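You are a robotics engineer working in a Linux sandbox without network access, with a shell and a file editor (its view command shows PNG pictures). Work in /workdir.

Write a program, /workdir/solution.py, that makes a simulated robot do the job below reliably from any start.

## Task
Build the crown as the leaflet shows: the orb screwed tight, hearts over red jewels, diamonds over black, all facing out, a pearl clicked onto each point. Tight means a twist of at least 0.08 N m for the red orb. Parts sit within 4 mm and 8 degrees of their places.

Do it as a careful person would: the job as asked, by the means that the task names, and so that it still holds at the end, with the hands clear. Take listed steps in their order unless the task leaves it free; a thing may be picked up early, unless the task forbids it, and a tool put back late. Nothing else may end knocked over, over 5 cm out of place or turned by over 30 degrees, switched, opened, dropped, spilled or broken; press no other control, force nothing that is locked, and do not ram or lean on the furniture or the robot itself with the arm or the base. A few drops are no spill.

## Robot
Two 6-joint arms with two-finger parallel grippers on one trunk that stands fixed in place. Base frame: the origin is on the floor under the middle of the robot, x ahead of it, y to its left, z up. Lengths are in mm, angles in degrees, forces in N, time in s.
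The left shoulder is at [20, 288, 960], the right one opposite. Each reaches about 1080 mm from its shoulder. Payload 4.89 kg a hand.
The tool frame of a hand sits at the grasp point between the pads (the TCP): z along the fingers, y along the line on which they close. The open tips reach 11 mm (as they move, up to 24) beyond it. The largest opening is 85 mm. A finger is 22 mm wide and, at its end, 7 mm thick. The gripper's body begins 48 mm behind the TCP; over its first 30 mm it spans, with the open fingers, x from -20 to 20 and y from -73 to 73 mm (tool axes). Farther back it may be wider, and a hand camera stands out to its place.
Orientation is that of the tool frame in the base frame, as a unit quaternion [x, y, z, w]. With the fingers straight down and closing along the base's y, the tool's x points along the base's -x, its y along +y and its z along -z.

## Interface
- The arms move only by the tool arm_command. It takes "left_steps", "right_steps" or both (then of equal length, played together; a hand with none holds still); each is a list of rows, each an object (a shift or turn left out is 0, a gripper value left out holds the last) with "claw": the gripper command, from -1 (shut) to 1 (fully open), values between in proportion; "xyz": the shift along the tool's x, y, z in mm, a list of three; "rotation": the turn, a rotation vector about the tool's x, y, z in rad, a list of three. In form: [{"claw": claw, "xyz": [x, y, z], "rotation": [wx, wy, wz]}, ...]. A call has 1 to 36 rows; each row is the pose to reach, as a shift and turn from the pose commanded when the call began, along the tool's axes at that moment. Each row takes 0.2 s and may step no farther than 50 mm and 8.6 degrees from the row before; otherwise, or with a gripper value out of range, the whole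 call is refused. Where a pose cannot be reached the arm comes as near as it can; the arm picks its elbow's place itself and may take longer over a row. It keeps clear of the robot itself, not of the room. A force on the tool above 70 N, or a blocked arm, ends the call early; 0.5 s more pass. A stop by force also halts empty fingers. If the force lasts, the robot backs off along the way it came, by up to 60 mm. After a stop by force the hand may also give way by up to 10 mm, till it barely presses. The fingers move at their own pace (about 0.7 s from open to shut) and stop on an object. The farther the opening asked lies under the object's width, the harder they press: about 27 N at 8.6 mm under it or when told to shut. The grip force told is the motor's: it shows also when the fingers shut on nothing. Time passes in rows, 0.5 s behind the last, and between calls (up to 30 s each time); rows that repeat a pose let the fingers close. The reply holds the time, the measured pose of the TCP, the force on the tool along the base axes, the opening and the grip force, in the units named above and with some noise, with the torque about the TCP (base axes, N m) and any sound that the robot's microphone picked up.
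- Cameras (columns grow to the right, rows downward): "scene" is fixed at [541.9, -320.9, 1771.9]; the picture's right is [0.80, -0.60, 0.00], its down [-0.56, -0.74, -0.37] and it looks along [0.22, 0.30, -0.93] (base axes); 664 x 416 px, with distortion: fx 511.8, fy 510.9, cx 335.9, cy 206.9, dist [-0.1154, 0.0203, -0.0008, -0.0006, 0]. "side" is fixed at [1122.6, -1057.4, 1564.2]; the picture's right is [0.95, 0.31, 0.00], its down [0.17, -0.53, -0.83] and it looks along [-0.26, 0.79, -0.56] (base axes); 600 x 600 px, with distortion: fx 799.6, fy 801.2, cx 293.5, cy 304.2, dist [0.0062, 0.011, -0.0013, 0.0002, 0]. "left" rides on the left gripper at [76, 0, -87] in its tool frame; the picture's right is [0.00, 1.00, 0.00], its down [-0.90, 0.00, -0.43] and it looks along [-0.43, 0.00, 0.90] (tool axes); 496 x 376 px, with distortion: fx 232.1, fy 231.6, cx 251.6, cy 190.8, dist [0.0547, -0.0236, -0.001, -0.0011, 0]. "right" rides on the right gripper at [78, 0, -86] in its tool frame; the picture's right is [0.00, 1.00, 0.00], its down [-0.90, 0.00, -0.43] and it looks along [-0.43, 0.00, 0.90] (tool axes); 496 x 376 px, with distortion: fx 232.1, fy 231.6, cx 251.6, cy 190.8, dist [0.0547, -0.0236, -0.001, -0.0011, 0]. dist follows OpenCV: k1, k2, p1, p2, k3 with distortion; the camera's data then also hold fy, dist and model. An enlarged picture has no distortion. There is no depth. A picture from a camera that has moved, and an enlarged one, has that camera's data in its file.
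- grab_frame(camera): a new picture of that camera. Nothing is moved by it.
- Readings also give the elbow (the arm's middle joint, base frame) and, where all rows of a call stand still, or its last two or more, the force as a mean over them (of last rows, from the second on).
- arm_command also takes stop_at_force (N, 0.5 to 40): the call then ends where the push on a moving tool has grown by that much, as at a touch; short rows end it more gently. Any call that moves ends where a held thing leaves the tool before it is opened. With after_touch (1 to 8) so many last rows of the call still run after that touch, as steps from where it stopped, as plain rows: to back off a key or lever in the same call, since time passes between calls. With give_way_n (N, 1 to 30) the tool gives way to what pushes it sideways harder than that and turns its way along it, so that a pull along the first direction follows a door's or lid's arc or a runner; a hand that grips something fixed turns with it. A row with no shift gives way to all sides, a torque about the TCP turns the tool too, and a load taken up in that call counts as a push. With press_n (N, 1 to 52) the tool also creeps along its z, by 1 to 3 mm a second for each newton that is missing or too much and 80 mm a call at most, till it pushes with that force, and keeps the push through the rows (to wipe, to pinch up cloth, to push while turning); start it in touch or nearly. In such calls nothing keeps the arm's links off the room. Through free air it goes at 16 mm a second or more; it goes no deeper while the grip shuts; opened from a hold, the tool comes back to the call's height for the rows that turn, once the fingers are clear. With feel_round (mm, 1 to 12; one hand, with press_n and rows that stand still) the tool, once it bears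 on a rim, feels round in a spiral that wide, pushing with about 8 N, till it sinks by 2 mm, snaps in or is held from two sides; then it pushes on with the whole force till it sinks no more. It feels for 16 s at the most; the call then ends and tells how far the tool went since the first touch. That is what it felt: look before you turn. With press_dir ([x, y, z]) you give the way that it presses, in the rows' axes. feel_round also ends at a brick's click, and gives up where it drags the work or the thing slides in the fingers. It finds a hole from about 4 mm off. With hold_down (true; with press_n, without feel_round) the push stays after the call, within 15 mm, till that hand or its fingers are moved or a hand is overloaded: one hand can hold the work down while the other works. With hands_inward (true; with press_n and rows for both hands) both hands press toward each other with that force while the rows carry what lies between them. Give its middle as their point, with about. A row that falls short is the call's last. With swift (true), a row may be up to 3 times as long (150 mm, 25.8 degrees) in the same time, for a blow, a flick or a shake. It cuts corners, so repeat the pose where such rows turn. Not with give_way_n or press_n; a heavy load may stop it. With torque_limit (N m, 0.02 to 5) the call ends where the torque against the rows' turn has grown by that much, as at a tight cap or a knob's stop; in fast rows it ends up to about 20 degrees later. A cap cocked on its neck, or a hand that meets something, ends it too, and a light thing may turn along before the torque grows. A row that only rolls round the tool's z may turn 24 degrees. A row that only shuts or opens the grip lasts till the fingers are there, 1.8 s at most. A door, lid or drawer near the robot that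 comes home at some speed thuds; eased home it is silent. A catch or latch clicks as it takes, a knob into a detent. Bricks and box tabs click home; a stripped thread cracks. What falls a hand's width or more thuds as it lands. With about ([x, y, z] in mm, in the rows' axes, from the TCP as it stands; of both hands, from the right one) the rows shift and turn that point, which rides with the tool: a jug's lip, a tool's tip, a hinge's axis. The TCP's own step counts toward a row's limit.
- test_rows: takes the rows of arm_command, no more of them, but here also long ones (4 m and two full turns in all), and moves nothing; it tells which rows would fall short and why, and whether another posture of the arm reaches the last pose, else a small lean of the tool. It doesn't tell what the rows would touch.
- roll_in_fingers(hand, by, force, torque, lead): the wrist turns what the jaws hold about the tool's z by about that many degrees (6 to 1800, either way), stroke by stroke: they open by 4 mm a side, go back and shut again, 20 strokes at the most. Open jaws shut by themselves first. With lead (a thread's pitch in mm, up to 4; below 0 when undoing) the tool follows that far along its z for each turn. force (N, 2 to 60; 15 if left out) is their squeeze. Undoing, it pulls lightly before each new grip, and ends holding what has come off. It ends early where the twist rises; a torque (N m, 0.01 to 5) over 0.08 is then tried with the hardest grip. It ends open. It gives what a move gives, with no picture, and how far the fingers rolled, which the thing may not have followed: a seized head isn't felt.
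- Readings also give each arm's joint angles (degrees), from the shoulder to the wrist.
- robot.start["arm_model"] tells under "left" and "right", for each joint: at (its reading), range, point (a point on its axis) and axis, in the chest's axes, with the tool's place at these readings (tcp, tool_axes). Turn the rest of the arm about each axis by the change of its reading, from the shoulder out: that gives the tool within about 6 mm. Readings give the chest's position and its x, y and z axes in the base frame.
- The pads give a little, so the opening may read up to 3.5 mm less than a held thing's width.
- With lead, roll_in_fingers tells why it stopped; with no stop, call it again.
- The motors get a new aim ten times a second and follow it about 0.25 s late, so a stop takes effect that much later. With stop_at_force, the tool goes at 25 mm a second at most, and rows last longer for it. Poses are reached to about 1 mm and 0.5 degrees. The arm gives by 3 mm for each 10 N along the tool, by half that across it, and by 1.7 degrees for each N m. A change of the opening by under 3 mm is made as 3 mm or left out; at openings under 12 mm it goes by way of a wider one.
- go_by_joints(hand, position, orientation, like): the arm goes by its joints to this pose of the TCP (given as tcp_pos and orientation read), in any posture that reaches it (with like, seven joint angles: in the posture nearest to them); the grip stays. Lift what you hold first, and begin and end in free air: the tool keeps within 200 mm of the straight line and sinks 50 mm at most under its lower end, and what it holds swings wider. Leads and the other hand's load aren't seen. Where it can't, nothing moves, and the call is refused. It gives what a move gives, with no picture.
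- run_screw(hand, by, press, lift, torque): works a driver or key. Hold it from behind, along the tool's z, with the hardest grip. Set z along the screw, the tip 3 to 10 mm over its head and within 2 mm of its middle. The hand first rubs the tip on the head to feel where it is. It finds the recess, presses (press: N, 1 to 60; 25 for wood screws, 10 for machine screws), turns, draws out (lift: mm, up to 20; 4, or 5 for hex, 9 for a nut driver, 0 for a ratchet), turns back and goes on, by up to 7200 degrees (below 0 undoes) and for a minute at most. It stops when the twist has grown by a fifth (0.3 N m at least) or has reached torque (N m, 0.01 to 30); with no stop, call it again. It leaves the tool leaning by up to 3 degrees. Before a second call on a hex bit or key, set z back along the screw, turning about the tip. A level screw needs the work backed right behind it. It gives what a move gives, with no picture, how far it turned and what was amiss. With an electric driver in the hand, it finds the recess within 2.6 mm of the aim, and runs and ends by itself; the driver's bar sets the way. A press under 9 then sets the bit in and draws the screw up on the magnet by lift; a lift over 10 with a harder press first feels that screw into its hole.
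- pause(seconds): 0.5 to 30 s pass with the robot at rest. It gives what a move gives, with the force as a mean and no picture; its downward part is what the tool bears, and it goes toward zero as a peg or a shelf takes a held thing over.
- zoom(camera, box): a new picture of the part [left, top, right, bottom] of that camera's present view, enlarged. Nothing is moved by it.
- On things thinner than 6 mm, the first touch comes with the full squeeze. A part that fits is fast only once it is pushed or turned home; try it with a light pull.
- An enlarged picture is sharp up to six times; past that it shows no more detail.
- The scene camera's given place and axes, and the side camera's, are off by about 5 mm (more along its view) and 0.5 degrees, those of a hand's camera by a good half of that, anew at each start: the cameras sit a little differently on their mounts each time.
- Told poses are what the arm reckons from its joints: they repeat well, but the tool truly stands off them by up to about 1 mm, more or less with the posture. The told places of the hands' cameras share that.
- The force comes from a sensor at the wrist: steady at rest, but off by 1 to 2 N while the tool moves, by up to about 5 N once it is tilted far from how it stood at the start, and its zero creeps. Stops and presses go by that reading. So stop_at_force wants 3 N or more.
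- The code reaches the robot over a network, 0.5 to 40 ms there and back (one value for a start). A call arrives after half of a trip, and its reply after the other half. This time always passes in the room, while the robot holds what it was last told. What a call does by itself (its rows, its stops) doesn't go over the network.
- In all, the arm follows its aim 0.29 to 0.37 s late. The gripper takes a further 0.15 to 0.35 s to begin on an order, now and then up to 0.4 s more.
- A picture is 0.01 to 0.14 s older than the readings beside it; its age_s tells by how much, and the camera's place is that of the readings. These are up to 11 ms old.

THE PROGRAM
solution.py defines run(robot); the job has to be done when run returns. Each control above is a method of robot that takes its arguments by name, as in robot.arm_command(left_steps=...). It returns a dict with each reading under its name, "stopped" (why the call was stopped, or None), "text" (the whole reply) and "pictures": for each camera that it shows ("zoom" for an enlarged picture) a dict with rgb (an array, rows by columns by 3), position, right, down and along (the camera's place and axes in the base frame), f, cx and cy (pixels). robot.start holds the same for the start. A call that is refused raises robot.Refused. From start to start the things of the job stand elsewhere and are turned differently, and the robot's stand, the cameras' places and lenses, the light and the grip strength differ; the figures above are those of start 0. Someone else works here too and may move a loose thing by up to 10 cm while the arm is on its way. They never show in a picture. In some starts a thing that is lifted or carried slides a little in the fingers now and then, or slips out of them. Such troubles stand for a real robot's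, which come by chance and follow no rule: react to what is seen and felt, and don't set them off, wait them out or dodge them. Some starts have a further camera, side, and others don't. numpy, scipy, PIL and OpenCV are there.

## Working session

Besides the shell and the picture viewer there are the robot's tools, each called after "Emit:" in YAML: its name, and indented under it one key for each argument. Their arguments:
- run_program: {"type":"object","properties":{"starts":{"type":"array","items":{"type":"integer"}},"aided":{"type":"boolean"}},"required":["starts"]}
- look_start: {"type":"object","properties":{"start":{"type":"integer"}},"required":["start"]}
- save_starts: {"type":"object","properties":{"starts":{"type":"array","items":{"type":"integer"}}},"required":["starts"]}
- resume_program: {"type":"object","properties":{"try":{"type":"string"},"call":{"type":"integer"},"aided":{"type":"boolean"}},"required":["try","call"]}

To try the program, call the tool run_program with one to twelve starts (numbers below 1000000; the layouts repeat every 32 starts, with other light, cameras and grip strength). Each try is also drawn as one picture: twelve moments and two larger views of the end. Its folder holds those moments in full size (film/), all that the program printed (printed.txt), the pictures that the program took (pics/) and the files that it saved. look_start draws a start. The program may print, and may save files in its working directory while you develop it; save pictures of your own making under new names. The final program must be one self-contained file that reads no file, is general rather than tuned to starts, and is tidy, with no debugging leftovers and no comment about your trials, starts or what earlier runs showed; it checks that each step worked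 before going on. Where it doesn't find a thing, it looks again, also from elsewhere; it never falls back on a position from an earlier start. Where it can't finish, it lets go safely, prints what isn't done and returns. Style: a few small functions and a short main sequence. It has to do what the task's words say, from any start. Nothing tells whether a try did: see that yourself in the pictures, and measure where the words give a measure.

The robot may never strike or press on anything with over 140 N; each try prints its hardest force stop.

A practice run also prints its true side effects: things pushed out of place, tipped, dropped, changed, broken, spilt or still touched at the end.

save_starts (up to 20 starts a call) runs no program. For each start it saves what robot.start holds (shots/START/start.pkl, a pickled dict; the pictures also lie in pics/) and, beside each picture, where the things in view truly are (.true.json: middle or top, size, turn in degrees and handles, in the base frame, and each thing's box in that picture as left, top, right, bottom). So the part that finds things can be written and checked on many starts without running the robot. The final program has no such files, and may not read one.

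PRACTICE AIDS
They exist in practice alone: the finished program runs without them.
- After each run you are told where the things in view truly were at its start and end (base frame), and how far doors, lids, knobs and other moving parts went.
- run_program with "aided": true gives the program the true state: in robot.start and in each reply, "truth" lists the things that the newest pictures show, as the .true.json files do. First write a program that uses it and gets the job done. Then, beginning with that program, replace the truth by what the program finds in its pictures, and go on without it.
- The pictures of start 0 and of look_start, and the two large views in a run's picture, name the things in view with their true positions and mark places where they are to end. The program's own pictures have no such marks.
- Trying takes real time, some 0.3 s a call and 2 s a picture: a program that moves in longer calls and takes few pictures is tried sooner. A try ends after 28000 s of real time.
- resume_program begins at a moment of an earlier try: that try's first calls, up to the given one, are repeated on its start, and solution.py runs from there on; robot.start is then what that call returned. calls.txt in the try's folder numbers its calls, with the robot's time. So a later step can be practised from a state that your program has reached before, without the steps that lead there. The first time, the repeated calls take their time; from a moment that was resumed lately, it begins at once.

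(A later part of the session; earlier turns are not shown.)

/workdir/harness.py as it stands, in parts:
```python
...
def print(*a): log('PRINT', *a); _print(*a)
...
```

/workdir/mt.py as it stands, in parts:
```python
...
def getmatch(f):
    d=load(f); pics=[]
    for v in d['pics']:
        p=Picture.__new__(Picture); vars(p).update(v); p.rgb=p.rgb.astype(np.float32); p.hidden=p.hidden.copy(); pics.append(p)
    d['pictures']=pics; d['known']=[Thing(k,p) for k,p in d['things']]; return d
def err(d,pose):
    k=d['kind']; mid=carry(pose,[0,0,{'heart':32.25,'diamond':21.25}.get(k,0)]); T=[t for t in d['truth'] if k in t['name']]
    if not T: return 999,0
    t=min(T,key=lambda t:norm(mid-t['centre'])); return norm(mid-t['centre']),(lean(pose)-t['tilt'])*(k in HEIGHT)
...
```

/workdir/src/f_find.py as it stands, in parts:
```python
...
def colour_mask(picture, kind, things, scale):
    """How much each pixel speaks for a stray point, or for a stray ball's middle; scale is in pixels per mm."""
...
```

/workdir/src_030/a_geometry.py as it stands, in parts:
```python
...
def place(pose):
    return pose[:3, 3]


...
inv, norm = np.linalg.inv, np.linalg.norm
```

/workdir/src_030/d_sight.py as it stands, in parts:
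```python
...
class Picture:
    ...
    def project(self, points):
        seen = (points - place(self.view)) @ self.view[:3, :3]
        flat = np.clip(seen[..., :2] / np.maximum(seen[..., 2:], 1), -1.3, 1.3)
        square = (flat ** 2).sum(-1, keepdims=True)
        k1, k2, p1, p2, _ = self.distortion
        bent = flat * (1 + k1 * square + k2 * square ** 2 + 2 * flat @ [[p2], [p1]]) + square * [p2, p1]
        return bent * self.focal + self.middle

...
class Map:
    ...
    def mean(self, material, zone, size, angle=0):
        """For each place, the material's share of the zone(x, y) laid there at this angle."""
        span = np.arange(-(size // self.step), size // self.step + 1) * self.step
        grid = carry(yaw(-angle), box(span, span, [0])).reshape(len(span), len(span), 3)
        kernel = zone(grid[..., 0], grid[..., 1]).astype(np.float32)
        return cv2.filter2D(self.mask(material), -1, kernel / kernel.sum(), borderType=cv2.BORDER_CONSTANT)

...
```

```bash
cd /workdir && cat src/i_steps.py; cat build.py
```

```text
# ---------------------------------------------------------------- the steps

def check_hold(bench, hand):
    thing = hand.held
    if hand.width < 2:
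        hand.held = None
        bench.forget(thing)
        raise Trouble(f"the {thing.kind} is not in the fingers")


def take(bench, move):
    """Picks the thing up, unless a close look shows it standing otherwise than the move supposed."""
    hand, thing, expected, is_point = move.hand, move.thing, move.thing.pose, move.thing.kind in HEIGHT
    bench.go(hand, within_reach(hand.side, raised(expected @ move.grip @ BACK, 25 * is_point)), opening_for(thing))
    if not askew(thing):
        (find_point if is_point else find_ball)(hand, thing)
    if norm(place(thing.pose) - place(expected)) > 12 or lean(inv(expected) @ thing.pose) > 10:
        return False
    tool = thing.pose @ move.grip if is_point else shift(*(place(thing.pose) - place(expected))) @ expected @ move.grip
    if fallen(thing):
        hand.move(raised(tool, 12))
        hand.move(raised(tool, -3), step=3, stop_at_force=5)
        blocked, tool = hand.pose[2, 3] > tool[2, 3] + 5.5, hand.pose
    else:
        hand.move(tool @ BACK)
        blocked = hand.move(tool, step=8, stop_at_force=8)
    if blocked:
        hand.move(tool @ BACK)
        raise Trouble(f"the fingers meet something on their way to the {thing.kind}")
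    hand.grip(0)
    hand.held, thing.parent, thing.local = thing, hand, inv(tool if is_point else hand.pose) @ thing.pose
    check_hold(bench, hand)
    hand.move(raised(tool, 35), step=12)
    if is_point:
        hand.move(within_reach(hand.side, raised(tool, 70)), step=20)
    check_hold(bench, hand)
    return True


def release(hand, parent):
    thing, hand.held = hand.held, None
    thing.attach(parent)
    hand.grip(max(OPENING[thing.kind], hand.width + 7))
    hand.move(hand.aim @ BACK, step=15)


def open_spots(bench, near):
    """Some open places on the table, those first that suit both arms and lie near the given place."""
    return sorted(bench.open_places, key=lambda spot: max(norm(spot - shoulder(side)) for side in (1, -1))
                  + 0.3 * norm(spot - near))[:40:5]


def lay_down(bench, hand, tool):
    """Lowers the held thing toward this pose of the tool till it touches, and lets go."""
    bench.go(hand, raised(tool, 25))
    check_hold(bench, hand)
    hand.move(raised(tool, -1.5), step=4, stop_at_force=4)
    release(hand, None)


def put_aside(bench, hand):
    """Lays the held thing on an open place, whichever way up it is."""
    for spot in open_spots(bench, place(hand.pose)):
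        tool = shift(*spot) @ shift(z=24 + 90 * (hand.held.kind in HEIGHT)) @ pointing(0, 0)
        if rating(hand, tool, OPENING[hand.held.kind], bench.obstacles()) > 0:
            lowest = carry(tool @ hand.held.local, CLOUDS[hand.held.kind])[:, 2].min() - TABLE
            return lay_down(bench, hand, raised(tool, -min(lowest, headroom(tool, hand.width))))
    raise Trouble(f"there is no room to put the {hand.held.kind} down")


def rests(kind):
    """The ways to leave a part on the table that make it easier to pick up, the best first."""
    if kind in HEIGHT:
        return [[shift(z=3) @ flat(heading) @ shift(z=-30) for heading in headings]
                for headings in ((180, 160, 200), (135, 225), (90, 270), (45, 315, 0))]
    return [[shift(z=FOOT[kind]) @ yaw(turn) for turn in range(0, 360, 20)],
            [shift(z=RADIUS[kind]) @ yaw(turn) @ pitch(LYING[kind]) @ yaw(roll) for turn in (150, 180, 210) for roll in (0, -15, 15)]]


def rearrange(bench, thing):
    """Moves a loose part to an open place, turned as well as the hand can manage; tells whether there was a way."""
    plans = itertools.product(rests(thing.kind), open_spots(bench, place(thing.pose))) if not askew(thing) else ()
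    for poses, spot in plans:
        if move := best_move(bench, [thing], [Thing(thing.kind, shift(*spot) @ pose) for pose in poses]):
            if move.hand.held or take(bench, move):
                lay_down(bench, move.hand, move.seat.pose @ inv(thing.local))
            return True
    move = best_move(bench, [thing], [thing])
    if move and (move.hand.held or take(bench, move)):
        put_aside(bench, move.hand)
    return move is not None


def drag(bench, point):
    """Draws a point that no fingers can get round toward open space, under the shut fingertips; tells whether it could."""
    cloud, middle, options = bench.obstacles(point), carry(point.pose, [2, 0, 15]), []
    others, body = cKDTree(cloud), point.cloud()[::3]
    slide = max((45 * yaw(heading)[:3, 0] for heading in range(0, 360, 15)),
                key=lambda slide: sum(np.minimum(others.query(body + part * slide)[0], 25).mean() for part in (0.2, 0.5, 1)))
    for hand, heading, tilt in itertools.product(bench.hands, range(0, 360, 30), (0, 20, -20)):
        tool = shift(*middle) @ pointing(heading, tilt) @ shift(z=-fingertip(0))
        room = min(rating(hand, shift(*(part * slide)) @ raised(tool, 4), 0, cloud) for part in (0, 0.5, 1))
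        options.append((room - abs(tilt) / 100, hand, tool))
    room, hand, tool = max(options, key=lambda option: option[0])
    if room > 0:
        bench.go(hand, within_reach(hand.side, raised(tool, 50)), 0)
        hand.move(raised(tool, 12))
        hand.move(raised(tool, -8), step=3, stop_at_force=4)
        hand.move(shift(*slide) @ raised(hand.pose, -1.5), step=5, stop_at_force=12)
        point.pose = shift(*slide) @ point.pose
        hand.move(within_reach(hand.side, raised(hand.pose, 50)))
    return room > 0


def grip_orb(bench, turns, slide=(0, 0, 0)):
    """Puts open fingers round the mounted orb, for the first of these turns that a hand can make in one stroke."""
    orb = bench.mounted("orb")[0]
    for turn in turns:
        if hold := orb_grip(bench, turn, slide):
            hand, grip = hold
            bench.go(hand, shift(*place(orb.pose)) @ grip @ BACK, 42)
            find_band(hand, bench.band, bench.mounted("orb", *HEIGHT), 3)
            hand.move(shift(*place(orb.pose)) @ grip, step=12)
            return turn, hand, hand.aim, place(orb.pose)
    raise Trouble("the orb cannot be reached for turning")


def move_crown(bench, turns, slide=(0, 0, 0)):
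    """Moves the crown over the table by its orb; it is only ever turned the way that tightens the orb."""
    band, (turn, hand, tool, middle) = bench.band, grip_orb(bench, turns, slide)
    hand.grip(0)
    band.seen = False
    hand.follow(arc(tool, middle, turn, slide))
    band.pose, band.spot = shift(*slide) @ band.pose @ yaw(-turn), band.spot + slide
    hand.grip(42)
    hand.move(hand.aim @ BACK)
    bench.inspect_band()


def value_with(bench, band_pose, parts, seats):
    """The value that the best move would have if the band stood at this pose."""
    start, bench.band.pose = bench.band.pose, band_pose
    move = best_move(bench, parts, seats)
    bench.band.pose = start
    return move.value if move else -np.inf


def turn_crown(bench, parts, seats, least):
    """Turns the crown till a move of one of the parts has at least this value; tells whether there was such a turn."""
    values = {}
    for turn in range(15, 360, 15) if bench.tight and parts else ():
        if (value := value_with(bench, bench.band.pose @ yaw(-turn), parts, seats)) > least:
            values[turn] = value - turn / 300
        elif values:
            break
    if values:
        move_crown(bench, range(max(values, key=values.get), 0, -15))
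    return bool(values)


def make_room(bench, parts):
    """Slides the crown a little away from a part that it hems in; tells whether that was of use."""
    band, options = bench.band, []
    others = bench.obstacles(*[thing for thing in bench.things if thing.rides_on(band)])
    for heading in range(0, 360, 30) if bench.tight else ():
        goal = bench.home + 42 * yaw(heading)[:3, 0]
        if norm(others[:, :2] - goal[:2], axis=1).min() > 95:
            slide = goal - place(band.pose)
            options += [(value_with(bench, shift(*slide) @ band.pose @ yaw(-turn), [part], [part]), turn, slide)
                        for part in parts for turn in (0, 30, 60)]
    value, turn, slide = max(options, key=lambda option: option[0], default=(-np.inf, 0, 0))
    if value > -np.inf:
        move_crown(bench, [turn], slide)
    return value > -np.inf


def screw_orb(bench):
    """Turns the orb down, pressing the band onto the table meanwhile, till it resists well over 0.08 N m."""
    turn, hand, tool, middle = grip_orb(bench, (300, 240, 180, 130, 90, 60))
    bench.band.seen, stiff = False, False
    for _ in range(2000 // turn):
        hand.grip(0)
        if abs(hand.width - 29) > 3:
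            bench.forget(*bench.mounted("orb"))
            hand.grip(42)
            break
        if stiff:
            idle = hand.torque[2]
            for angle in range(4, 50, 4):
                hand.follow([raised(arc(tool, middle, angle)[-1], -5)] * 2)
                bench.tight = hand.torque[2] - idle > 0.2
                if bench.tight:
                    break
            stiff = False
        else:
            stiff = hand.follow([raised(pose, -3) for pose in arc(tool, middle, turn)], torque_limit=0.2)
        hand.grip(42)
        if bench.tight:
            break
        hand.move(tool)
    hand.move(raised(hand.aim, 5) @ BACK, step=15)
    if not bench.tight:
        raise Trouble("the orb does not get tight")


def line_up(bench, hand, seat):
    """Holds the part over its seat, by what the hand's camera shows of both; returns the tool's pose at the seat.

    Returns None if part or seat is so far from where it was thought to be that the move must be planned anew.
    """
    thing = hand.held
    planned, aside = seat.pose @ inv(thing.local), shift(25 if thing.kind in HEIGHT and not hangs(thing) else 0)
    bench.go(hand, within_reach(hand.side, raised(seat.pose @ aside @ inv(thing.local), ENTRY[thing.kind] + 14)))
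    check_hold(bench, hand)
    find_held(hand)
    if thing.kind == "pearl":
        find_pin(hand, seat.parent)
    else:
        find_band(hand, bench.band, bench.mounted("orb", *HEIGHT) + [thing], 2)
    tool = seat.pose @ inv(thing.local)
    if differs(tool, planned, 7, 6):
        return None
    hand.move(raised(tool, ENTRY[thing.kind] + 4), step=20)
    return tool


def probe(hand, tool, seat):
    """Dabs a hanging point at and round its slot, too lightly to swing it; returns the tool's pose where the tab went in."""
    for x, y in ((0, 0), (2, 0), (-2, 0), (0, 2), (0, -2), (4, 0), (-4, 0)):
        aim = shift(*(seat.pose[:3, :2] @ (x, y))) @ tool
        hand.move(raised(aim, TAB + 4), step=6)
        if not hand.move(raised(aim, TAB - 6), step=2, stop_at_force=4):
            return aim
    return None


def lower(hand, tool, seat):
    """Lowers the held part into or onto its seat, feeling for the way where it stalls; tells whether it is home."""
    thing, hand.clicked = hand.held, False
    stalled = tool[2, 3] + {"orb": 7, "pearl": 3}.get(thing.kind, 4)
    if hangs(thing) and (tool := probe(hand, tool, seat)) is None:
        return False
    hand.move(raised(tool, -2), step=3, stop_at_force=12)
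    if hand.pose[2, 3] > stalled and not hangs(thing):
        hand.feel(9)
    home = hand.pose[2, 3] < stalled and hand.width > 2
    if thing.kind == "pearl":
        return hand.clicked or home and click(hand, shift(*(place(hand.pose) - place(tool))[:2]) @ tool)
    return home


def click(hand, tool):
    """Pushes a pearl down on its pin till it clicks, unless it is driven sideways or slides up the pads."""
    idle = hand.force
    for depth in range(7, 29, 3):
        if hand.clicked or norm((hand.force - idle) * [3, 3, 1]) > 30 or hand.pose[2, 3] < tool[2, 3] - 11:
            break
        hand.follow([raised(tool, -depth)] * 2)
    hand.move(raised(hand.pose, 1), step=6)
    return hand.clicked


def put_on(bench, hand, seat):
    """Brings the held part home and lets go of it; tells whether that has worked."""
    thing, tool, had_fallen = hand.held, line_up(bench, hand, seat), hangs(hand.held)
    if tool is None:
        return False
    if not lower(hand, tool, seat):
        check_hold(bench, hand)
        hand.move(raised(hand.pose, tool[2, 3] - hand.pose[2, 3] + ENTRY[thing.kind] + 18), step=8)
        if thing.kind == "pearl":
            put_aside(bench, hand)
        return False
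    release(hand, seat.parent)
    thing.pose = seat.pose
    if thing.kind in HEIGHT:
        picture = find_point(hand, thing, 0.36)
        if had_fallen and shows_back(picture, thing.pose):
            thing.pose = thing.pose @ yaw(180)
    return True


def add_part(bench, parts, choosy):
    """Puts one of the parts on the crown, or does what has to come before that; tells whether there was a way."""
    for _ in range(8):
        parts, seats = bench.held() or parts, free_seats(bench, parts[0].kind)
        ready = [part for part in parts if part.parent or part.kind in HEIGHT or lean(part.pose) < 20]
        move = best_move(bench, ready, seats)
        if (move is None or choosy and move.value < -0.35) and turn_crown(bench, ready, seats, move.value + 0.3 if move else -9):
            return True
        if move is None:
            loose = [part for part in parts if part.parent is None]
            return (any(rearrange(bench, part) for part in bench.held() or loose)
                    or any(drag(bench, part) for part in loose if fallen(part)) or make_room(bench, loose))
        if not move.hand.held:
            take(bench, move)
        elif put_on(bench, move.hand, move.seat):
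            return True
    return False


def jobs_left(bench):
    """What remains to be done, in the leaflet's order."""
    missing = {kind: [kind] * (count - len(bench.mounted(kind))) for kind, count in KIT.items()}
    return missing["orb"] + ["screw"] * (not bench.tight) + missing["heart"] + missing["diamond"] + missing["pearl"]


def do_next_step(bench, tries):
    bench.survey()
    job = jobs_left(bench)[0]
    for thing in bench.held():
        if thing.kind != job or tries % 4 == 3:
            return put_aside(bench, thing.parent)
    if tries < 4 and not bench.held() and (ball := awkward_ball(bench)) and rearrange(bench, ball):
        return
    if job == "screw":
        return screw_orb(bench)
    if not bench.spare(job):
        bench.search(job)
    astray = [part for part in bench.spare(job) if job in HEIGHT and part.parent in (None, bench.band)]
    if not any(add_part(bench, parts, choosy=tries < 2) for parts in (astray, bench.spare(job)) if parts):
        raise Trouble(f"no {job} can be brought to the crown")


def clear_away(bench):
    """Puts down whatever a hand still holds, and takes the arms back."""
    for hand in bench.hands:
        with contextlib.suppress(Trouble, bench.robot.Refused):
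            if hand.held:
                put_aside(bench, hand)
            hand.park(bench.obstacles())


def run(robot):
    bench, tries, fewest = Bench(robot), 0, np.inf
    while (jobs := jobs_left(bench)) and tries < 12:
        tries, fewest = (0, len(jobs)) if len(jobs) < fewest else (tries + 1, fewest)
        try:
            do_next_step(bench, tries)
        except (Trouble, robot.Refused) as trouble:
            print("Trouble:", trouble)
            bench.recover()
    clear_away(bench)
    print("Not done: " + ", ".join(jobs) if jobs else "The crown is built.")
import sys,glob,base64,os,re
src=''.join(open(f).read() for f in sorted(glob.glob('/workdir/src/[a-z]_*.py')))
if sys.argv[1:2]!=['final']:
    res={}
    for run,call in zip(sys.argv[1::2],map(int,sys.argv[2::2])):
        d=glob.glob('/workdir/runs/%s*'%run)[0]; call=min(c for c in (int(f[-7:-4]) for f in glob.glob(d+'/state*.bin')) if c>=call)
        t=int(re.search(r'^\[%d (\d+)\] == survey'%call,open(d+'/log.txt').read(),re.M).group(1)); print(os.path.basename(d),'call',call,'t',t)
        res[t]=(call,base64.b64encode(open(d+'/state%03d.bin'%call,'rb').read()).decode())
    src+=open('/workdir/harness.py').read()+'RESUMES = %r\n'%(res,)+(open(os.environ['X']).read() if os.environ.get('X') else '')
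open('/workdir/solution.py','w').write(src); compile(src,'s','exec'); print(len(src.split('\n')),'lines')
```

```bash
cd /workdir && ls runs | tail -12; cat lg.py vf.py harness.py x2.py
```

```text
030_start177
030_start180
030_start181
030_start190
031_start193
031_start194
031_start199
031_start203
031_start205
031_start208
031_start213
031_start222
import sys,glob,re
f=glob.glob('/workdir/runs/%s*/log.txt'%sys.argv[1])[0]; a,b=(list(map(int,sys.argv[2:4]))+[0,9999][len(sys.argv[2:4]):]); L=open(f).read().split('\n'); out=[]
for i,l in enumerate(L):
    if not l: continue
    n=int(l[1:].split()[0])
    if not a<=n<=b: continue
    if 'find_band' in l and 'find_band' in L[i+1]: continue
    if 'changed: []' in l or 'read_block' in l and 'fit' in l or '  spare' in l and '-v' not in sys.argv or 'force on the tool changed' in l or 'ball_part' in l: continue
    l=re.sub(r' +',' ',l).replace('[ ','[').replace('find_','').replace('. ',' ').replace('.]',']'); l=re.sub(r' \d+\.\ds$','',l); l=re.sub(r'^\[(\d+) \d+\]',r'\1',l).replace('fit','')
    print(l[:190])
from dev import *
# usage: vf.py RUN n n n ...   shows the fits (cyan: result; magenta: start guess if -g)
def getfit(run,n):
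    f=glob.glob('/workdir/runs/%s*/fit%03d_*.pkl'%(run,int(n)))[0]; d=load(f); p=Picture(d['data']); p.view=d['view']; p.hidden=d.get('hidden',p.hidden); d['pic']=p; d['name']=os.path.basename(f); return d
def show(d,size=480,guess=False,pose=None,none=False):
    p=d['pic']; sc=size/max(p.rgb.shape[:2]); m=MODELS.get(d['kind']) or MODELS['pearl'][:1]
    im=cv2.resize(np.clip(p.rgb*1.3,0,255).astype(np.uint8),None,fx=sc,fy=sc,interpolation=cv2.INTER_AREA if sc<1 else cv2.INTER_CUBIC)
    if guess: draw(p,d['pose'],m,sc,col=(255,0,255),im=im)
    if not none: draw(p,d['out'] if pose is None else pose,m,sc,im=im)
    cv2.putText(im,d['name'][3:-4]+' %.2f'%d['share'],(2,12),0,.4,(255,255,255)); return im
def sheet(ims,cols=3,f='/workdir/v/a.png'):
    H=max(i.shape[0] for i in ims); W=max(i.shape[1] for i in ims); rows=(len(ims)+cols-1)//cols
    out=np.zeros((rows*H,min(cols,len(ims))*W,3),np.uint8)
    for k,i in enumerate(ims): out[k//cols*H:k//cols*H+i.shape[0],k%cols*W:k%cols*W+i.shape[1]]=i
    cv2.imwrite(f,out[...,::-1])
if __name__=='__main__':
    a=[x for x in sys.argv[2:] if x[0]!='-']; size=next((int(x[2:]) for x in sys.argv if x.startswith('-s')),420)
    sheet([show(getfit(sys.argv[1],n),size,'-g' in sys.argv,none='-n' in sys.argv) for n in a],max(1,1300//size))


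# ======== DEV HARNESS
import pickle, time, traceback, base64, zlib
np.set_printoptions(linewidth=220, suppress=True, precision=1)
DEV = dict(n=0, calls=0, t=0.0, truth=[], last={}, pic=None)
NAMES = {'band': 'crown band', 'pearl': 'pearl', 'orb': 'red orb', 'block': 'slotted block', 'heart': 'tall heart point', 'diamond': 'short diamond point'}
MID = {'band': 36.5, 'block': 13.5, 'heart': 32.25, 'diamond': 21.25, 'orb': -4.4, 'pearl': -1}
_print = print
def log(*a): _print('[%d %.0f]' % (DEV['calls'], DEV['t']), *a, file=open('log.txt', 'a'), flush=True)
def print(*a): log('PRINT', *a); _print(*a)
class Spy:
    def __init__(s, robot): s._r = robot; s.start = robot.start; s.Refused = robot.Refused
    def __getattr__(s, name):
        def call(**kw):
            r = getattr(s._r, name)(**kw); DEV['calls'] += 1; DEV['t'] = r.get('t', DEV['t'])
            if r.get('pictures'):
                DEV['truth'] = r.get('truth') or []; DEV['pic'] = list(r['pictures'].values())[0]
                if kw.get('camera') == 'scene':
                    pickle.dump((DEV['pic'], DEV['truth']), open('scene%03d.pkl' % DEV['calls'], 'wb'))
                    now = [t for t in DEV['truth']]
                    if DEV['last']:
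                        log('  changed:', [(t['name'][-11:], [int(v) for v in t['centre']], int(t['yaw']), t['tilt']) for t in now if not any(o['name'] == t['name'] and norm(np.subtract(o['centre'], t['centre'])) < 4 and abs(wrap(o['yaw'] - t['yaw'])) < 8 for o in DEV['last'])])
                    DEV['last'] = now
            extra = [l for l in r['text'].split('\n') if l.startswith(('heard', 'stopped')) or 'out of reach' in l]
            if extra: log('  !', [e[:130] for e in extra])
            return r
        return call
def versus(kind, pose):
    if kind not in NAMES: return ''
    c = carry(pose, [0, 0, MID[kind]]); T = [t for t in DEV['truth'] if t['name'] == NAMES[kind]]
    if not T: return 'no truth'
    t = min(T, key=lambda t: norm(t['centre'] - c)); a = azimuth(pose[:3, 0])
    dy = {'band': wrap(a - t['yaw'] - 30, 120), 'block': wrap(a - t['yaw'] + 90, 180), 'heart': wrap(a - t['yaw'] + 90), 'diamond': wrap(a - t['yaw'] + 90)}.get(kind, 0)
    return 'err %s dyaw %.1f lean %.1f/%d' % (c - t['centre'], dy, lean(pose), t['tilt'])
_fit = fit
def fit(picture, pose, model, spread, pivot=(0, 0, 0), tries=8):
    t0 = time.process_time(); out, share = _fit(picture, pose, model, spread, pivot, tries)
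    if DEV.get('quiet') is not None:
        DEV['quiet'].append(share); return out, share
    full = next((k for k, m in MODELS.items() if m is model), 'part'); kind = full.split()[-1]
    if traceback.extract_stack()[-2].name in ('find_ball', '<listcomp>', '<dictcomp>', '<genexpr>', 'read_block'): return out, share
    DEV['n'] += 1
    stack = [f.name for f in traceback.extract_stack()[:-1] if f.name.startswith(('find_', 'inspect_', 'calib', 'read_'))]
    d = inv(pose @ shift(*pivot)) @ out @ shift(*pivot)
    name = 'fit%03d_%s_%s' % (DEV['n'], stack[-1] if stack else '', kind)
    pickle.dump(dict(data=DEV['pic'], view=picture.view, pose=pose, out=out, kind=full, spread=spread, pivot=pivot, tries=tries, truth=DEV['truth'], share=share, hidden=picture.hidden), open(name + '.pkl', 'wb'))
    log('   ', name, 'q %.2f' % share, 'd', place(d), rotvec(d), versus(kind, out), '%.1fs' % (time.process_time() - t0))
    return out, share
def traced(name, show=lambda *a, **k: '', after=lambda r, *a, **k: None):
    f = globals()[name]
    def g(*a, **k):
        log(name, show(*a, **k)); t0 = time.process_time(); r = f(*a, **k); x = after(r, *a, **k)
        if x is not None: log('  ->', x, '%.1fs' % (time.process_time() - t0))
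        return r
    globals()[name] = g
def tellmove(m):
    if not m: return 'none'
    P, Q = m.thing.pose @ m.grip, m.seat.pose @ m.grip
    return '%.2f %s %s at %s tilt %.0f roll %.0f -> %s tilt %.0f roll %.0f' % (m.value, m.hand.name, m.thing.kind, place(m.thing.pose), 180 - lean(P), posture(m.hand.side, P)[1], place(m.seat.pose), 180 - lean(Q), posture(m.hand.side, Q)[1])
traced('take', lambda b, m: tellmove(m), lambda r, b, m: (r, m.hand.width))
traced('put_on', lambda b, h, s: '%s %s' % (s.kind, place(s.pose)), lambda r, *a: r)
for _n in ('turn_crown', 'make_room', 'drag', 'screw_orb', 'rearrange', 'lay_down', 'put_aside'): traced(_n)
traced('spot_changes', lambda p, e, k, t: k, lambda r, *a: [p[:2].tolist() for p in r])
_match = match_colour
def match_colour(pictures, kind, spot, things):
    DEV['n'] += 1; n = 'fit%03d_match_%s' % (DEV['n'], kind); out = None; t0 = time.process_time()
    d = dict(pics=[{**vars(p), 'rgb': p.rgb.round().astype(np.uint8), 'hidden': p.hidden.copy()} for p in pictures], kind=kind, spot=spot, things=[(t.kind, t.pose) for t in things], truth=DEV['truth'])
    try: out = _match(pictures, kind, spot, things); return out
    finally:
        d['out'] = out and out.pose; pickle.dump(d, open(n + '.pkl', 'wb')); log('   ', n, spot[:2], out and (place(out.pose), round(out.pose[2, 0], 2), versus(kind, out.pose)), '%.1fs' % (time.process_time() - t0))
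traced('read_block', after=lambda r, *a: [(t.kind, round(azimuth(t.pose[:3, 0]))) for t in r])
def logged(name):
    f = globals()[name]
    def g(hand, thing, *more):
        DEV['n'] += 1; DEV['quiet'] = []; d = dict(pose=thing.pose, kind=('whole ' if thing.kind in HEIGHT else '') + thing.kind, hand=hand.pose, width=hand.width, mount=hand.mount, share=0)
        try: return f(hand, thing, *more)
        finally:
            d.update(out=thing.pose, data=DEV['pic'], view=hand.lens.view, truth=DEV['truth'], share=max(DEV['quiet'][thing.kind in RADIUS:], default=0), shares=DEV['quiet']); DEV['quiet'] = None; n = 'fit%03d_%s_%s' % (DEV['n'], name, thing.kind)
            pickle.dump(d, open(n + '.pkl', 'wb')); log('   ', n, 'q %.2f' % d['share'], versus(thing.kind, thing.pose))
    globals()[name] = g
logged('find_ball')
_follow = Hand.follow
def follow(self, poses, opening=None, **limits):
    r = _follow(self, poses, opening, **limits)
    if limits or len(poses) == 2 and poses[0] is poses[1]:
        log('    touch' if limits else '    step', r, 'off', place(self.pose) - place(poses[-1]), 'F', self.force, 'Tz', self.torque[2], 'w', self.width)
    return r
Hand.follow = follow
_feel = Hand.feel
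def feel(self, force):
    z = self.pose[2, 3]; _feel(self, force); log('    FEEL dz %.1f' % (self.pose[2, 3] - z), 'F', self.force, 'w', self.width)
Hand.feel = feel
def held_logged(name):
    f = globals()[name]
    def g(hand):
        thing = hand.held; DEV['n'] += 1; DEV['quiet'] = []; d = dict(pose=thing.pose, kind={'find_held_point': 'held ', 'find_hanging_point': 'whole '}.get(name, '') + thing.kind, hand=hand.pose, width=hand.width, mount=hand.mount)
        try: return f(hand)
        finally:
            d.update(out=thing.pose, data=DEV['pic'], view=hand.lens.view, truth=DEV['truth'], share=max(DEV['quiet'], default=0)); n = 'fit%03d_%s_%s' % (DEV['n'], name, thing.kind); s = inv(d['pose']) @ thing.pose
            pickle.dump(d, open(n + '.pkl', 'wb')); log('   ', n, 'q %.2f' % d['share'], 'd', place(s), rotvec(s), versus(thing.kind, thing.pose), 'SLIDE' if differs(s, np.eye(4), 5, 6) else ''); DEV['quiet'] = None
    globals()[name] = g
held_logged('find_held_point'); held_logged('find_held_ball'); held_logged('find_hanging_point')
_survey = Bench.survey
def snapshot(self):
    r = self.robot; self.robot = None
    for h in self.hands: h.robot = None; h.lens.rgb = np.zeros(h.lens.rgb.shape, np.uint8)
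    state = dict(bench={k: v for k, v in vars(self).items() if k not in ('hands', 'things', 'band', 'earlier')}, earlier=self.earlier and {**vars(self.earlier), 'rgb': self.earlier.rgb.round().astype(np.uint8)}, band=self.things.index(self.band) if self.band else None,
                 hands=[{k: v for k, v in vars(h).items() if k not in ('held', 'lens')} for h in self.hands], lens=[vars(h.lens) for h in self.hands],
                 things=[{**vars(t), 'parent': None if t.parent is None else (self.things + self.hands).index(t.parent)} for t in self.things])
    self.robot = r
    for h in self.hands: h.robot = r
    return zlib.compress(pickle.dumps(state))
def restore(robot, blob):
    s = pickle.loads(zlib.decompress(blob)); b = Bench.__new__(Bench); vars(b).update(s['bench']); b.robot = robot
    b.hands = [Hand.__new__(Hand) for _ in range(2)]; b.things = [Thing.__new__(Thing) for _ in s['things']]
    for h, v, l in zip(b.hands, s['hands'], s['lens']):
        vars(h).update(v); h.robot = robot; h.held = None; h.lens = Picture.__new__(Picture); vars(h.lens).update(l)
    for t, v in zip(b.things, s['things']):
        vars(t).update(v); t.parent = None if v['parent'] is None else (b.things + b.hands)[v['parent']]
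        if t.parent in b.hands: t.parent.held = t
    b.earlier = None; b.lost = getattr(b, 'lost', {})
    if not hasattr(b, "home") and s["band"] is not None: b.home = place(b.things[s['band']].pose)
    if s.get('earlier'): b.earlier = Picture.__new__(Picture); vars(b.earlier).update(s['earlier']); b.earlier.rgb = b.earlier.rgb.astype(np.float32)
    b.band = None if s['band'] is None else b.things[s['band']]
    return b
def survey(self):
    open('state%03d.bin' % DEV['calls'], 'wb').write(snapshot(self))
    log('== survey; left:', ' '.join(j[0] for j in jobs_left(self)))
    _survey(self)
    log('  spare', [(t.kind[0], *place(t.pose)[:2].astype(int).tolist()) for t in self.spare('orb', 'pearl')], len(self.clutter))
Bench.survey = survey
_run = run
def run(robot):
    global Bench
    robot = Spy(robot)
    if RESUMES:
        RESUME = RESUMES[min(RESUMES, key=lambda t: abs(t - robot.start['t']))]
        DEV['calls'] = RESUME[0]; b = restore(robot, base64.b64decode(RESUME[1])); Bench = lambda r: b
        Hand.calibrate = lambda s: None
    _run(robot)
    robot.grab_frame(camera='scene')
PLAN={'heart':3,'diamond':3,'pearl':0,'orb':1}; STOP='pearl'; PART=(0.0,0.75)
# forced drops: PLAN maps a kind to the numbers of the takes after which the fingers let go on the way
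PLAN = globals().get('PLAN', {'heart': 1, 'diamond': 1, 'pearl': 0, 'orb': 0}); STOP = globals().get('STOP', 'pearl')
_travel = Hand.travel; _fol = Hand.follow
def travel(self, goal, cloud, opening=None):
    t = self.held
    if t and 'rng' not in DEV:
        DEV['rng'] = rng = np.random.default_rng(int(self.robot.start['pictures']['scene']['rgb'].sum()) % 10000)
        DEV['plan'] = {k: set(rng.choice(KIT[k], n, replace=False).tolist()) for k, n in PLAN.items()}; log('plan', DEV['plan'])
    if t and not getattr(t, 'carried', False) and (t.kind in RADIUS or abs(t.local[1, 0]) > 0.8):
        t.carried = True; k = len(DEV['bench'].mounted(t.kind))
        if k in DEV['plan'][t.kind]:
            DEV['plan'][t.kind].remove(k); DEV['drop'] = DEV['rng'].uniform(*globals().get('PART', (0.05, 0.55)))
    _travel(self, goal, cloud, opening)
def follow2(self, poses, opening=None, **limits):
    if DEV.get('drop') and self.held:
        n = max(1, int(len(poses) * DEV.pop('drop'))); _fol(self, poses[:n]); _fol(self, [self.aim], self.width + 6); _fol(self, [self.aim] * 3, 0)
        log('FORCED DROP', self.held.kind, place(self.held.pose)); raise Trouble('forced drop')
    return _fol(self, poses, opening, **limits)
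Hand.travel, Hand.follow = travel, follow2
_jobs = jobs_left
def jobs_left(bench):
    DEV['bench'] = bench
    return [j for j in _jobs(bench) if j != STOP]
```

```bash
cd /workdir && python3 lg.py 031_start222 480 640 | cut -c1-170 | tail -70
```

```text
488 take -0.88 left heart at [933.8 64.1 827.3] tilt 20 roll 108 -> [678.2 20.3 743 ] tilt 56 roll -0
491 064_point_heart q 0.13 d [-1 4.6 3 ] [-0.4 -0.2 -0.7] err [-17.5 2.4 12.4] dyaw 21.4 lean 122.3/65
491 PRINT Trouble: the heart is not where it was expected
493 == survey; left: h d d d
498 065_inspect_block_block q 0.59 d [-0.1 0.5 -0.2] [0 0.1 0.1] err [0.2 -1 0.3] dyaw -0.0 lean 0.1/0
498 read_block 
498 -> [('diamond', -174), ('diamond', -174)]
502 066_inspect_block_block q 0.58 d [0.2 -0.5 -0.2] [0 0.1 0 ] err [1.2 -1.2 0.3] dyaw -0.2 lean 0.1/0
502 read_block 
502 -> [('diamond', -166)]
502 spot_changes heart
502 -> []
514 067_match_heart [933.8 64.1] (array([933.9, 64.2, 825.7]), np.float64(0.74), 'err [-12.2 8.4 8.8] dyaw 11.1 lean 128.2/65')
514 turn_crown 
514 rearrange 
514 take -0.63 left heart at [933.9 64.2 825.7] tilt 35 roll 109 -> [933.9 64.2 825.7] tilt 35 roll 109
517 068_point_heart q 0.11 d [-0.5 0.5 0.6] [1.4 -2.1 1 ] err [-12.7 8.2 8 ] dyaw 8.7 lean 130.6/65
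517 PRINT Trouble: the heart is not where it was expected
519 == survey; left: h d d d
524 069_inspect_block_block q 0.60 d [0.3 -0.1 -0.2] [0 0.1 -0.1] err [0.5 -1.1 0.3] dyaw -0.1 lean 0.1/0
524 read_block 
524 -> [('diamond', -174), ('diamond', -174)]
528 070_inspect_block_block q 0.57 d [-0.3 0.2 -0.2] [0 0.1 0 ] err [0.8 -1.1 0.3] dyaw -0.2 lean 0.1/0
528 read_block 
528 -> [('diamond', -166)]
528 spot_changes heart
528 -> []
540 071_match_heart [933.9 64.2] (array([934.2, 63.1, 827.1]), np.float64(0.76), 'err [-12.9 5.4 12.5] dyaw 19.6 lean 123.1/65')
540 turn_crown 
540 rearrange 
540 take -0.65 left heart at [934.2 63.1 827.1] tilt 35 roll 106 -> [934.2 63.1 827.1] tilt 35 roll 106
543 072_point_heart q 0.12 d [-1.4 1.5 0.7] [-0.6 -1.7 -5.4] err [-15 4.9 11.5] dyaw 24.7 lean 124.3/65
543 PRINT Trouble: the heart is not where it was expected
545 == survey; left: h d d d
550 073_inspect_block_block q 0.59 d [0.2 0.1 -0.2] [0 0.1 0.1] err [0.7 -0.9 0.3] dyaw 0.0 lean 0.1/0
550 read_block 
550 -> [('diamond', -174), ('diamond', -174)]
554 074_inspect_block_block q 0.58 d [0.1 -0.1 -0.2] [0 0.1 -0 ] err [1 -1.2 0.3] dyaw -0.2 lean 0.1/0
554 read_block 
554 -> [('diamond', -166)]
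554 spot_changes heart
554 -> []
566 075_match_heart [934.2 63.1] (array([946.2, 5 , 778.5]), np.float64(0.38), 'err [1.2 2.1 -3.7] dyaw 36.9 lean 62.8/65')
566 turn_crown 
566 rearrange 
566 take -0.36 left heart at [946.2 5 778.5] tilt 25 roll 75 -> [946.2 5 778.5] tilt 25 roll 75
570 touch False off [-0.4 -0.5 0.2] F [0.5 -0.4 0 ] Tz 0.0 w 24.3
573 -> (True, 10.8)
573 put_aside 
573 lay_down 
576 touch False off [-0.1 -0.3 -0.4] F [1 -0.6 2.4] Tz -0.02 w 10.8
577 ! ['heard: thud']
578 ! ['heard: thud']
578 == survey; left: h d d d
581 changed: [('heart point', [277, -55, 4], -29, 89)]
581 spot_changes heart
581 -> []
591 076_match_heart [589.4 9.6] None
612 PRINT Trouble: no heart is to be seen
614 == survey; left: h d d d
620 078_band_band q 0.74 d [-0 0 0] [-0 0 0] err [0.1 0.1 0.7] dyaw 0.5 lean 0.1/0
624 079_inspect_block_block q 0.58 d [-0.8 -0.4 -0.2] [0 0.1 0.1] err [-0 -1.4 0.3] dyaw 0.1 lean 0.1/0
624 read_block 
624 -> [('diamond', -174), ('diamond', -174)]
628 080_inspect_block_block q 0.57 d [-0.2 -0 -0.2] [0 0.1 0 ] err [0.8 -1.2 0.3] dyaw -0.2 lean 0.1/0
628 read_block 
628 -> [('diamond', -166)]
628 spot_changes heart
628 -> []
640 081_match_heart [589.4 9.6] None
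```

```bash
cd /workdir && python3 lg.py 031_start208 | cut -c1-170 | tail -50; ls runs/031_start208 | head -30
```

```text
885 rearrange 
885 drag 
885 make_room 
885 PRINT Trouble: no diamond can be brought to the crown
887 == survey; left: d
892 124_inspect_block_block q 0.61 d [0.8 0.2 -0.3] [0 0 -0] err [0.8 -0.6 0.2] dyaw -0.1 lean 0.1/0
892 read_block 
892 -> []
896 125_inspect_block_block q 0.69 d [0 -0.1 -0.2] [0 -0 -0] err [2 -2.1 0.3] dyaw 0.0 lean 0.1/0
896 read_block 
896 -> []
896 spot_changes diamond
896 -> [[1012.0, -86.0]]
911 126_match_diamond [1020.2 -88.2] (array([1020.8, -88.4, 743.5]), np.float64(1.0), 'err [0.4 0.6 0.9] dyaw 47.6 lean 86.2/87')
911 turn_crown 
921 129_band_band q 0.70 d [-0 0 0] [0 0 0.2] err [-0.2 0.6 0.4] dyaw 0.2 lean 0.1/0
921 == survey; left: d
924 changed: [('crown band', [844, -93, 776], 134, 0), ('heart point', [770, -72, 818], -106, 0), ('amond point', [918, -113, 807], 74, 0), ('heart point', [899, -39, 818
924 spot_changes diamond
924 -> [[1012.0, -84.0]]
937 130_match_diamond [1020.8 -88.4] (array([1020 , -88.6, 744.8]), np.float64(1.0), 'err [0.4 0.8 1.2] dyaw 68.6 lean 88.9/87')
937 turn_crown 
937 rearrange 
937 drag 
937 make_room 
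937 turn_crown 
937 rearrange 
937 drag 
937 make_room 
937 PRINT Trouble: no diamond can be brought to the crown
939 == survey; left: d
944 131_inspect_block_block q 0.61 d [-0.4 -1.2 -0.2] [0 -0 -0.1] err [0.7 -1.9 0.3] dyaw -0.2 lean 0.0/0
944 read_block 
944 -> []
948 132_inspect_block_block q 0.70 d [0.4 -0.2 -0.2] [0 -0.1 0 ] err [2.5 -2.3 0.3] dyaw 0.1 lean 0.1/0
948 read_block 
948 -> []
948 spot_changes diamond
948 -> [[1012.0, -86.0]]
963 133_match_diamond [1020 -88.6] (array([1020.4, -88.2, 744 ]), np.float64(1.0), 'err [0.3 1 1 ] dyaw 51.3 lean 87.4/87')
963 turn_crown 
963 rearrange 
963 drag 
963 make_room 
963 turn_crown 
963 rearrange 
963 drag 
963 make_room 
963 PRINT Trouble: no diamond can be brought to the crown
967 PRINT Not done: diamond
calls.txt
film
film.png
fit001_calibrate_pads.pkl
fit002_calibrate_pads.pkl
fit003_find_band_band.pkl
fit004_find_band_band.pkl
fit005__band.pkl
fit006_inspect_block_block.pkl
fit007_inspect_block_block.pkl
fit008_find_ball_orb.pkl
fit009_find_ball_orb.pkl
fit010_inspect_block_block.pkl
fit011_inspect_block_block.pkl
fit012_find_ball_orb.pkl
fit013_find_ball_orb.pkl
fit014_find_ball_orb.pkl
fit015_find_held_ball_orb.pkl
fit016_find_band_band.pkl
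fit017_find_band_band.pkl
fit018_find_band_band.pkl
fit019_find_band_band.pkl
fit020_find_point_heart.pkl
fit021_inspect_block_block.pkl
fit022_inspect_block_block.pkl
fit023_match_heart.pkl
fit024_find_point_heart.pkl
fit025_match_heart.pkl
fit026_find_point_heart.pkl
fit027_find_hanging_point_heart.pkl
```

```bash
cd /workdir && cat t_m.py mt.py; ls runs/03*/fit*match* | wc -l; cat ed.py
```

```text
from mt import *
R=[]
for f in sorted(glob.glob('runs/031*/fit*_match_[hd]*.pkl')):
    d=getmatch(f); k=d['kind']
    if d['out'] is None: continue
    s=[]
    for p in d['pictures']:
        hide_alike(p,k,d['known'],3); g=likeness(p.rgb,'gold').astype(np.float32)
        def at(m,o): return cv2.remap(m,p.project(carry(d['out'],rim_marks(k,o)))[None].astype(np.float32),None,1).mean()
        m=(g*(1-.4*p.hidden)).astype(np.float32)
        s.append((at(m,-1)-.4*at(m,4),at(g,-1),at((g*(1-p.hidden)).astype(np.float32),-1)))
    e=err(d,d['out']); R.append((np.mean(s,0),np.min(s,0)[1],e,f[9:-4],norm(carry(d['out'],[0,0,20])[:2]-d['spot'][:2])))
for r in sorted(R,key=lambda r:r[0][0])[:32]: print(r[0],'%.2f'%r[1],np.round(r[2]),r[3],round(r[4]))
from vf import *
def getmatch(f):
    d=load(f); pics=[]
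    for v in d['pics']:
        p=Picture.__new__(Picture); vars(p).update(v); p.rgb=p.rgb.astype(np.float32); p.hidden=p.hidden.copy(); pics.append(p)
    d['pictures']=pics; d['known']=[Thing(k,p) for k,p in d['things']]; return d
def err(d,pose):
    k=d['kind']; mid=carry(pose,[0,0,{'heart':32.25,'diamond':21.25}.get(k,0)]); T=[t for t in d['truth'] if k in t['name']]
    if not T: return 999,0
    t=min(T,key=lambda t:norm(mid-t['centre'])); return norm(mid-t['centre']),(lean(pose)-t['tilt'])*(k in HEIGHT)
def showm(d,pose=None,size=330):
    return [show(dict(pic=p,kind=('whole ' if d['kind'] in HEIGHT else '')+d['kind'],out=d['out'] if pose is None else pose,name='    '*2,share=0),size,none=d['out'] is None and pose is None) for p in d['pictures']]
155
import re,glob
def path(f): return glob.glob('/workdir/src/%s_*.py'%f)[0] if len(f)==1 else f
def sub(f,a,b,n=1):
    f=path(f); s=open(f).read()
    if s.count(a)==0 or n==1 and s.count(a)>1: print('!! SKIPPED (%d found):'%s.count(a),a[:70]); return
    open(f,'w').write(s.replace(a,b))
def fn(f,name,new):
    f=path(f); s=open(f).read()
    m=re.search(r'^( *)def %s\(.*\n(?:(?:\1 +.*|)\n)*'%name,s,re.M)
    if not m: print('!! NO FUNCTION',name); open('/workdir/lost_%s.txt'%name,'w').write(new); return
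    old=m.group(0); tail=old[len(old.rstrip('\n')):]
    open(f,'w').write(s[:m.start()]+(new.strip('\n')+tail if new.strip() else '')+s[m.end():])
```

```bash
cd /workdir && export OMP_NUM_THREADS=1 && python3 t_m.py 2>&1 | cut -c1-150
```

```text
[0.37 0.89 0.  ] 0.86 [30. 12.] start199/fit081_match_diamond 71
[0.38 0.52 0.49] 0.22 [ 59. -54.] start194/fit050_match_heart 120
[0.41 0.91 0.  ] 0.80 [80.  5.] start199/fit076_match_diamond 63
[0.42 0.93 0.1 ] 0.86 [15. 38.] start222/fit056_match_heart 51
[0.43 0.84 0.24] 0.76 [19. 58.] start222/fit071_match_heart 18
[0.44 0.83 0.25] 0.75 [17. 63.] start222/fit067_match_heart 16
[0.44 0.84 0.25] 0.77 [20. 57.] start222/fit063_match_heart 17
[0.45 0.84 0.23] 0.77 [19. 58.] start222/fit059_match_heart 7
[0.45 0.78 0.25] 0.58 [ 4. -2.] start222/fit075_match_heart 44
[0.46 0.65 0.62] 0.49 [ 51. -70.] start208/fit056_match_heart 115
[0.5  0.64 0.64] 0.56 [ 55. -56.] start213/fit027_match_heart 105
[0.52 0.81 0.34] 0.61 [1. 5.] start203/fit086_match_diamond 17
[0.56 0.89 0.46] 0.81 [ 1. -1.] start208/fit091_match_diamond 27
[0.57 0.93 0.48] 0.88 [173.  10.] start199/fit095_match_diamond 4
[0.58 0.97 0.44] 0.93 [173.   4.] start199/fit098_match_diamond 4
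[0.59 0.88 0.41] 0.68 [3. 1.] start203/fit057_match_diamond 27
[0.62 0.8  0.57] 0.60 [ 2. -0.] start205/fit101_match_diamond 67
[0.64 0.79 0.79] 0.55 [ 2. -1.] start199/fit033_match_heart 70
[0.66 0.9  0.59] 0.78 [ 2. -0.] start208/fit087_match_diamond 63
[0.67 0.72 0.66] 0.33 [3. 2.] start199/fit088_match_diamond 1
[0.69 0.94 0.54] 0.91 [ 4. -4.] start203/fit061_match_diamond 23
[0.69 0.96 0.57] 0.95 [4. 4.] start203/fit062_match_diamond 61
[0.69 0.74 0.74] 0.34 [2. 1.] start199/fit086_match_diamond 6
[0.71 0.75 0.75] 0.40 [2. 2.] start199/fit087_match_diamond 1
[0.71 0.72 0.72] 0.52 [2. 0.] start194/fit021_match_heart 108
[0.73 0.77 0.77] 0.50 [0. 1.] start203/fit087_match_diamond 3
[0.74 0.79 0.79] 0.54 [1. 2.] start203/fit088_match_diamond 1
[0.74 0.8  0.8 ] 0.51 [1. 1.] start203/fit091_match_diamond 1
[0.74 0.84 0.74] 0.73 [1. 2.] start213/fit059_match_heart 113
[0.75 0.79 0.79] 0.55 [1. 1.] start203/fit089_match_diamond 2
[0.76 0.81 0.81] 0.56 [1. 1.] start203/fit092_match_diamond 2
[0.76 0.82 0.82] 0.59 [1. 1.] start203/fit090_match_diamond 1
```

```bash
cd /workdir && export OMP_NUM_THREADS=1 && cat state.py; cat > t_b.py <<'E'
from mt import *
for f in sorted(glob.glob('runs/*/fit*_match_[op]*.pkl')):
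    d=getmatch(f); k=d['kind']
    if d['out'] is None: print('none',f); continue
    masks=[colour_mask(p,k,d['known'],p.focal[0]/norm(d['spot']-place(p.view))) for p in d['pictures']]
    s=np.mean([cv2.remap(m,p.project(place(d['out'])[None,None]).astype(np.float32),None,1)[0,0] for p,m in zip(d['pictures'],masks)])
    print('%.2f'%s,np.round(err(d,d['out'])[0]),f)
E
python3 t_b.py | sort | head -40
```

```text
from dev import *
import zlib,re
src=open('/workdir/harness.py').read()
exec(src[src.index('def restore'):src.index('def survey')])
def state(run,call=None):
    fs=sorted(glob.glob('/workdir/runs/%s*/state*.bin'%run)); f=fs[-1] if call is None else [x for x in fs if int(re.findall(r'(\d+)\.bin',x)[0])>=call][0]
    return restore(None,open(f,'rb').read())
def plot(b,extra=(),f='/workdir/v/a.png',mid=None,ext=300,sc=1.5):
    mid=place(b.band.pose) if mid is None else mid; n=int(2*ext*sc); im=np.zeros((n,n,3),np.uint8)
    def put(c,col):
        for p in c[np.argsort(c[:,2])]:
            cv2.circle(im,(int((mid[1]-p[1]+ext)*sc),int((mid[0]-p[0]+ext)*sc)),1,tuple(int(v*np.clip(.35+(p[2]-740)/120,0,1)) for v in col),-1)
    put(b.clutter,(255,80,80)); put(b.open_places,(0,160,0))
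    for t in b.things: put(t.cloud(),(255,255,0) if t.kind in HEIGHT else (255,255,255))
    for c in extra: put(c,(0,255,255))
    return im
0.41 6.0 runs/031_start222/fit013_match_orb.pkl
0.64 10.0 runs/031_start205/fit009_match_orb.pkl
0.89 5.0 runs/031_start205/fit015_match_orb.pkl
0.95 1.0 runs/031_start205/fit129_match_pearl.pkl
0.95 1.0 runs/031_start205/fit141_match_pearl.pkl
0.96 1.0 runs/031_start205/fit072_match_pearl.pkl
0.96 1.0 runs/031_start205/fit134_match_pearl.pkl
0.96 2.0 runs/031_start205/fit056_match_pearl.pkl
0.96 2.0 runs/031_start205/fit083_match_pearl.pkl
0.96 2.0 runs/031_start205/fit087_match_pearl.pkl
0.96 2.0 runs/031_start205/fit099_match_pearl.pkl
0.96 2.0 runs/031_start205/fit110_match_pearl.pkl
0.96 2.0 runs/031_start205/fit122_match_pearl.pkl
0.97 1.0 runs/031_start205/fit078_match_pearl.pkl
0.97 1.0 runs/031_start205/fit094_match_pearl.pkl
0.97 1.0 runs/031_start205/fit106_match_pearl.pkl
0.97 1.0 runs/031_start205/fit116_match_pearl.pkl
0.97 2.0 runs/031_start205/fit060_match_pearl.pkl
0.97 2.0 runs/031_start205/fit067_match_pearl.pkl
none runs/031_start193/fit012_match_orb.pkl
none runs/031_start193/fit017_match_orb.pkl
none runs/031_start193/fit022_match_orb.pkl
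none runs/031_start193/fit027_match_orb.pkl
none runs/031_start193/fit032_match_orb.pkl
none runs/031_start193/fit033_match_orb.pkl
none runs/031_start193/fit038_match_orb.pkl
none runs/031_start193/fit043_match_orb.pkl
none runs/031_start193/fit048_match_orb.pkl
none runs/031_start193/fit053_match_orb.pkl
none runs/031_start193/fit058_match_orb.pkl
none runs/031_start193/fit063_match_orb.pkl
none runs/031_start193/fit068_match_orb.pkl
none runs/031_start222/fit012_match_orb.pkl
```

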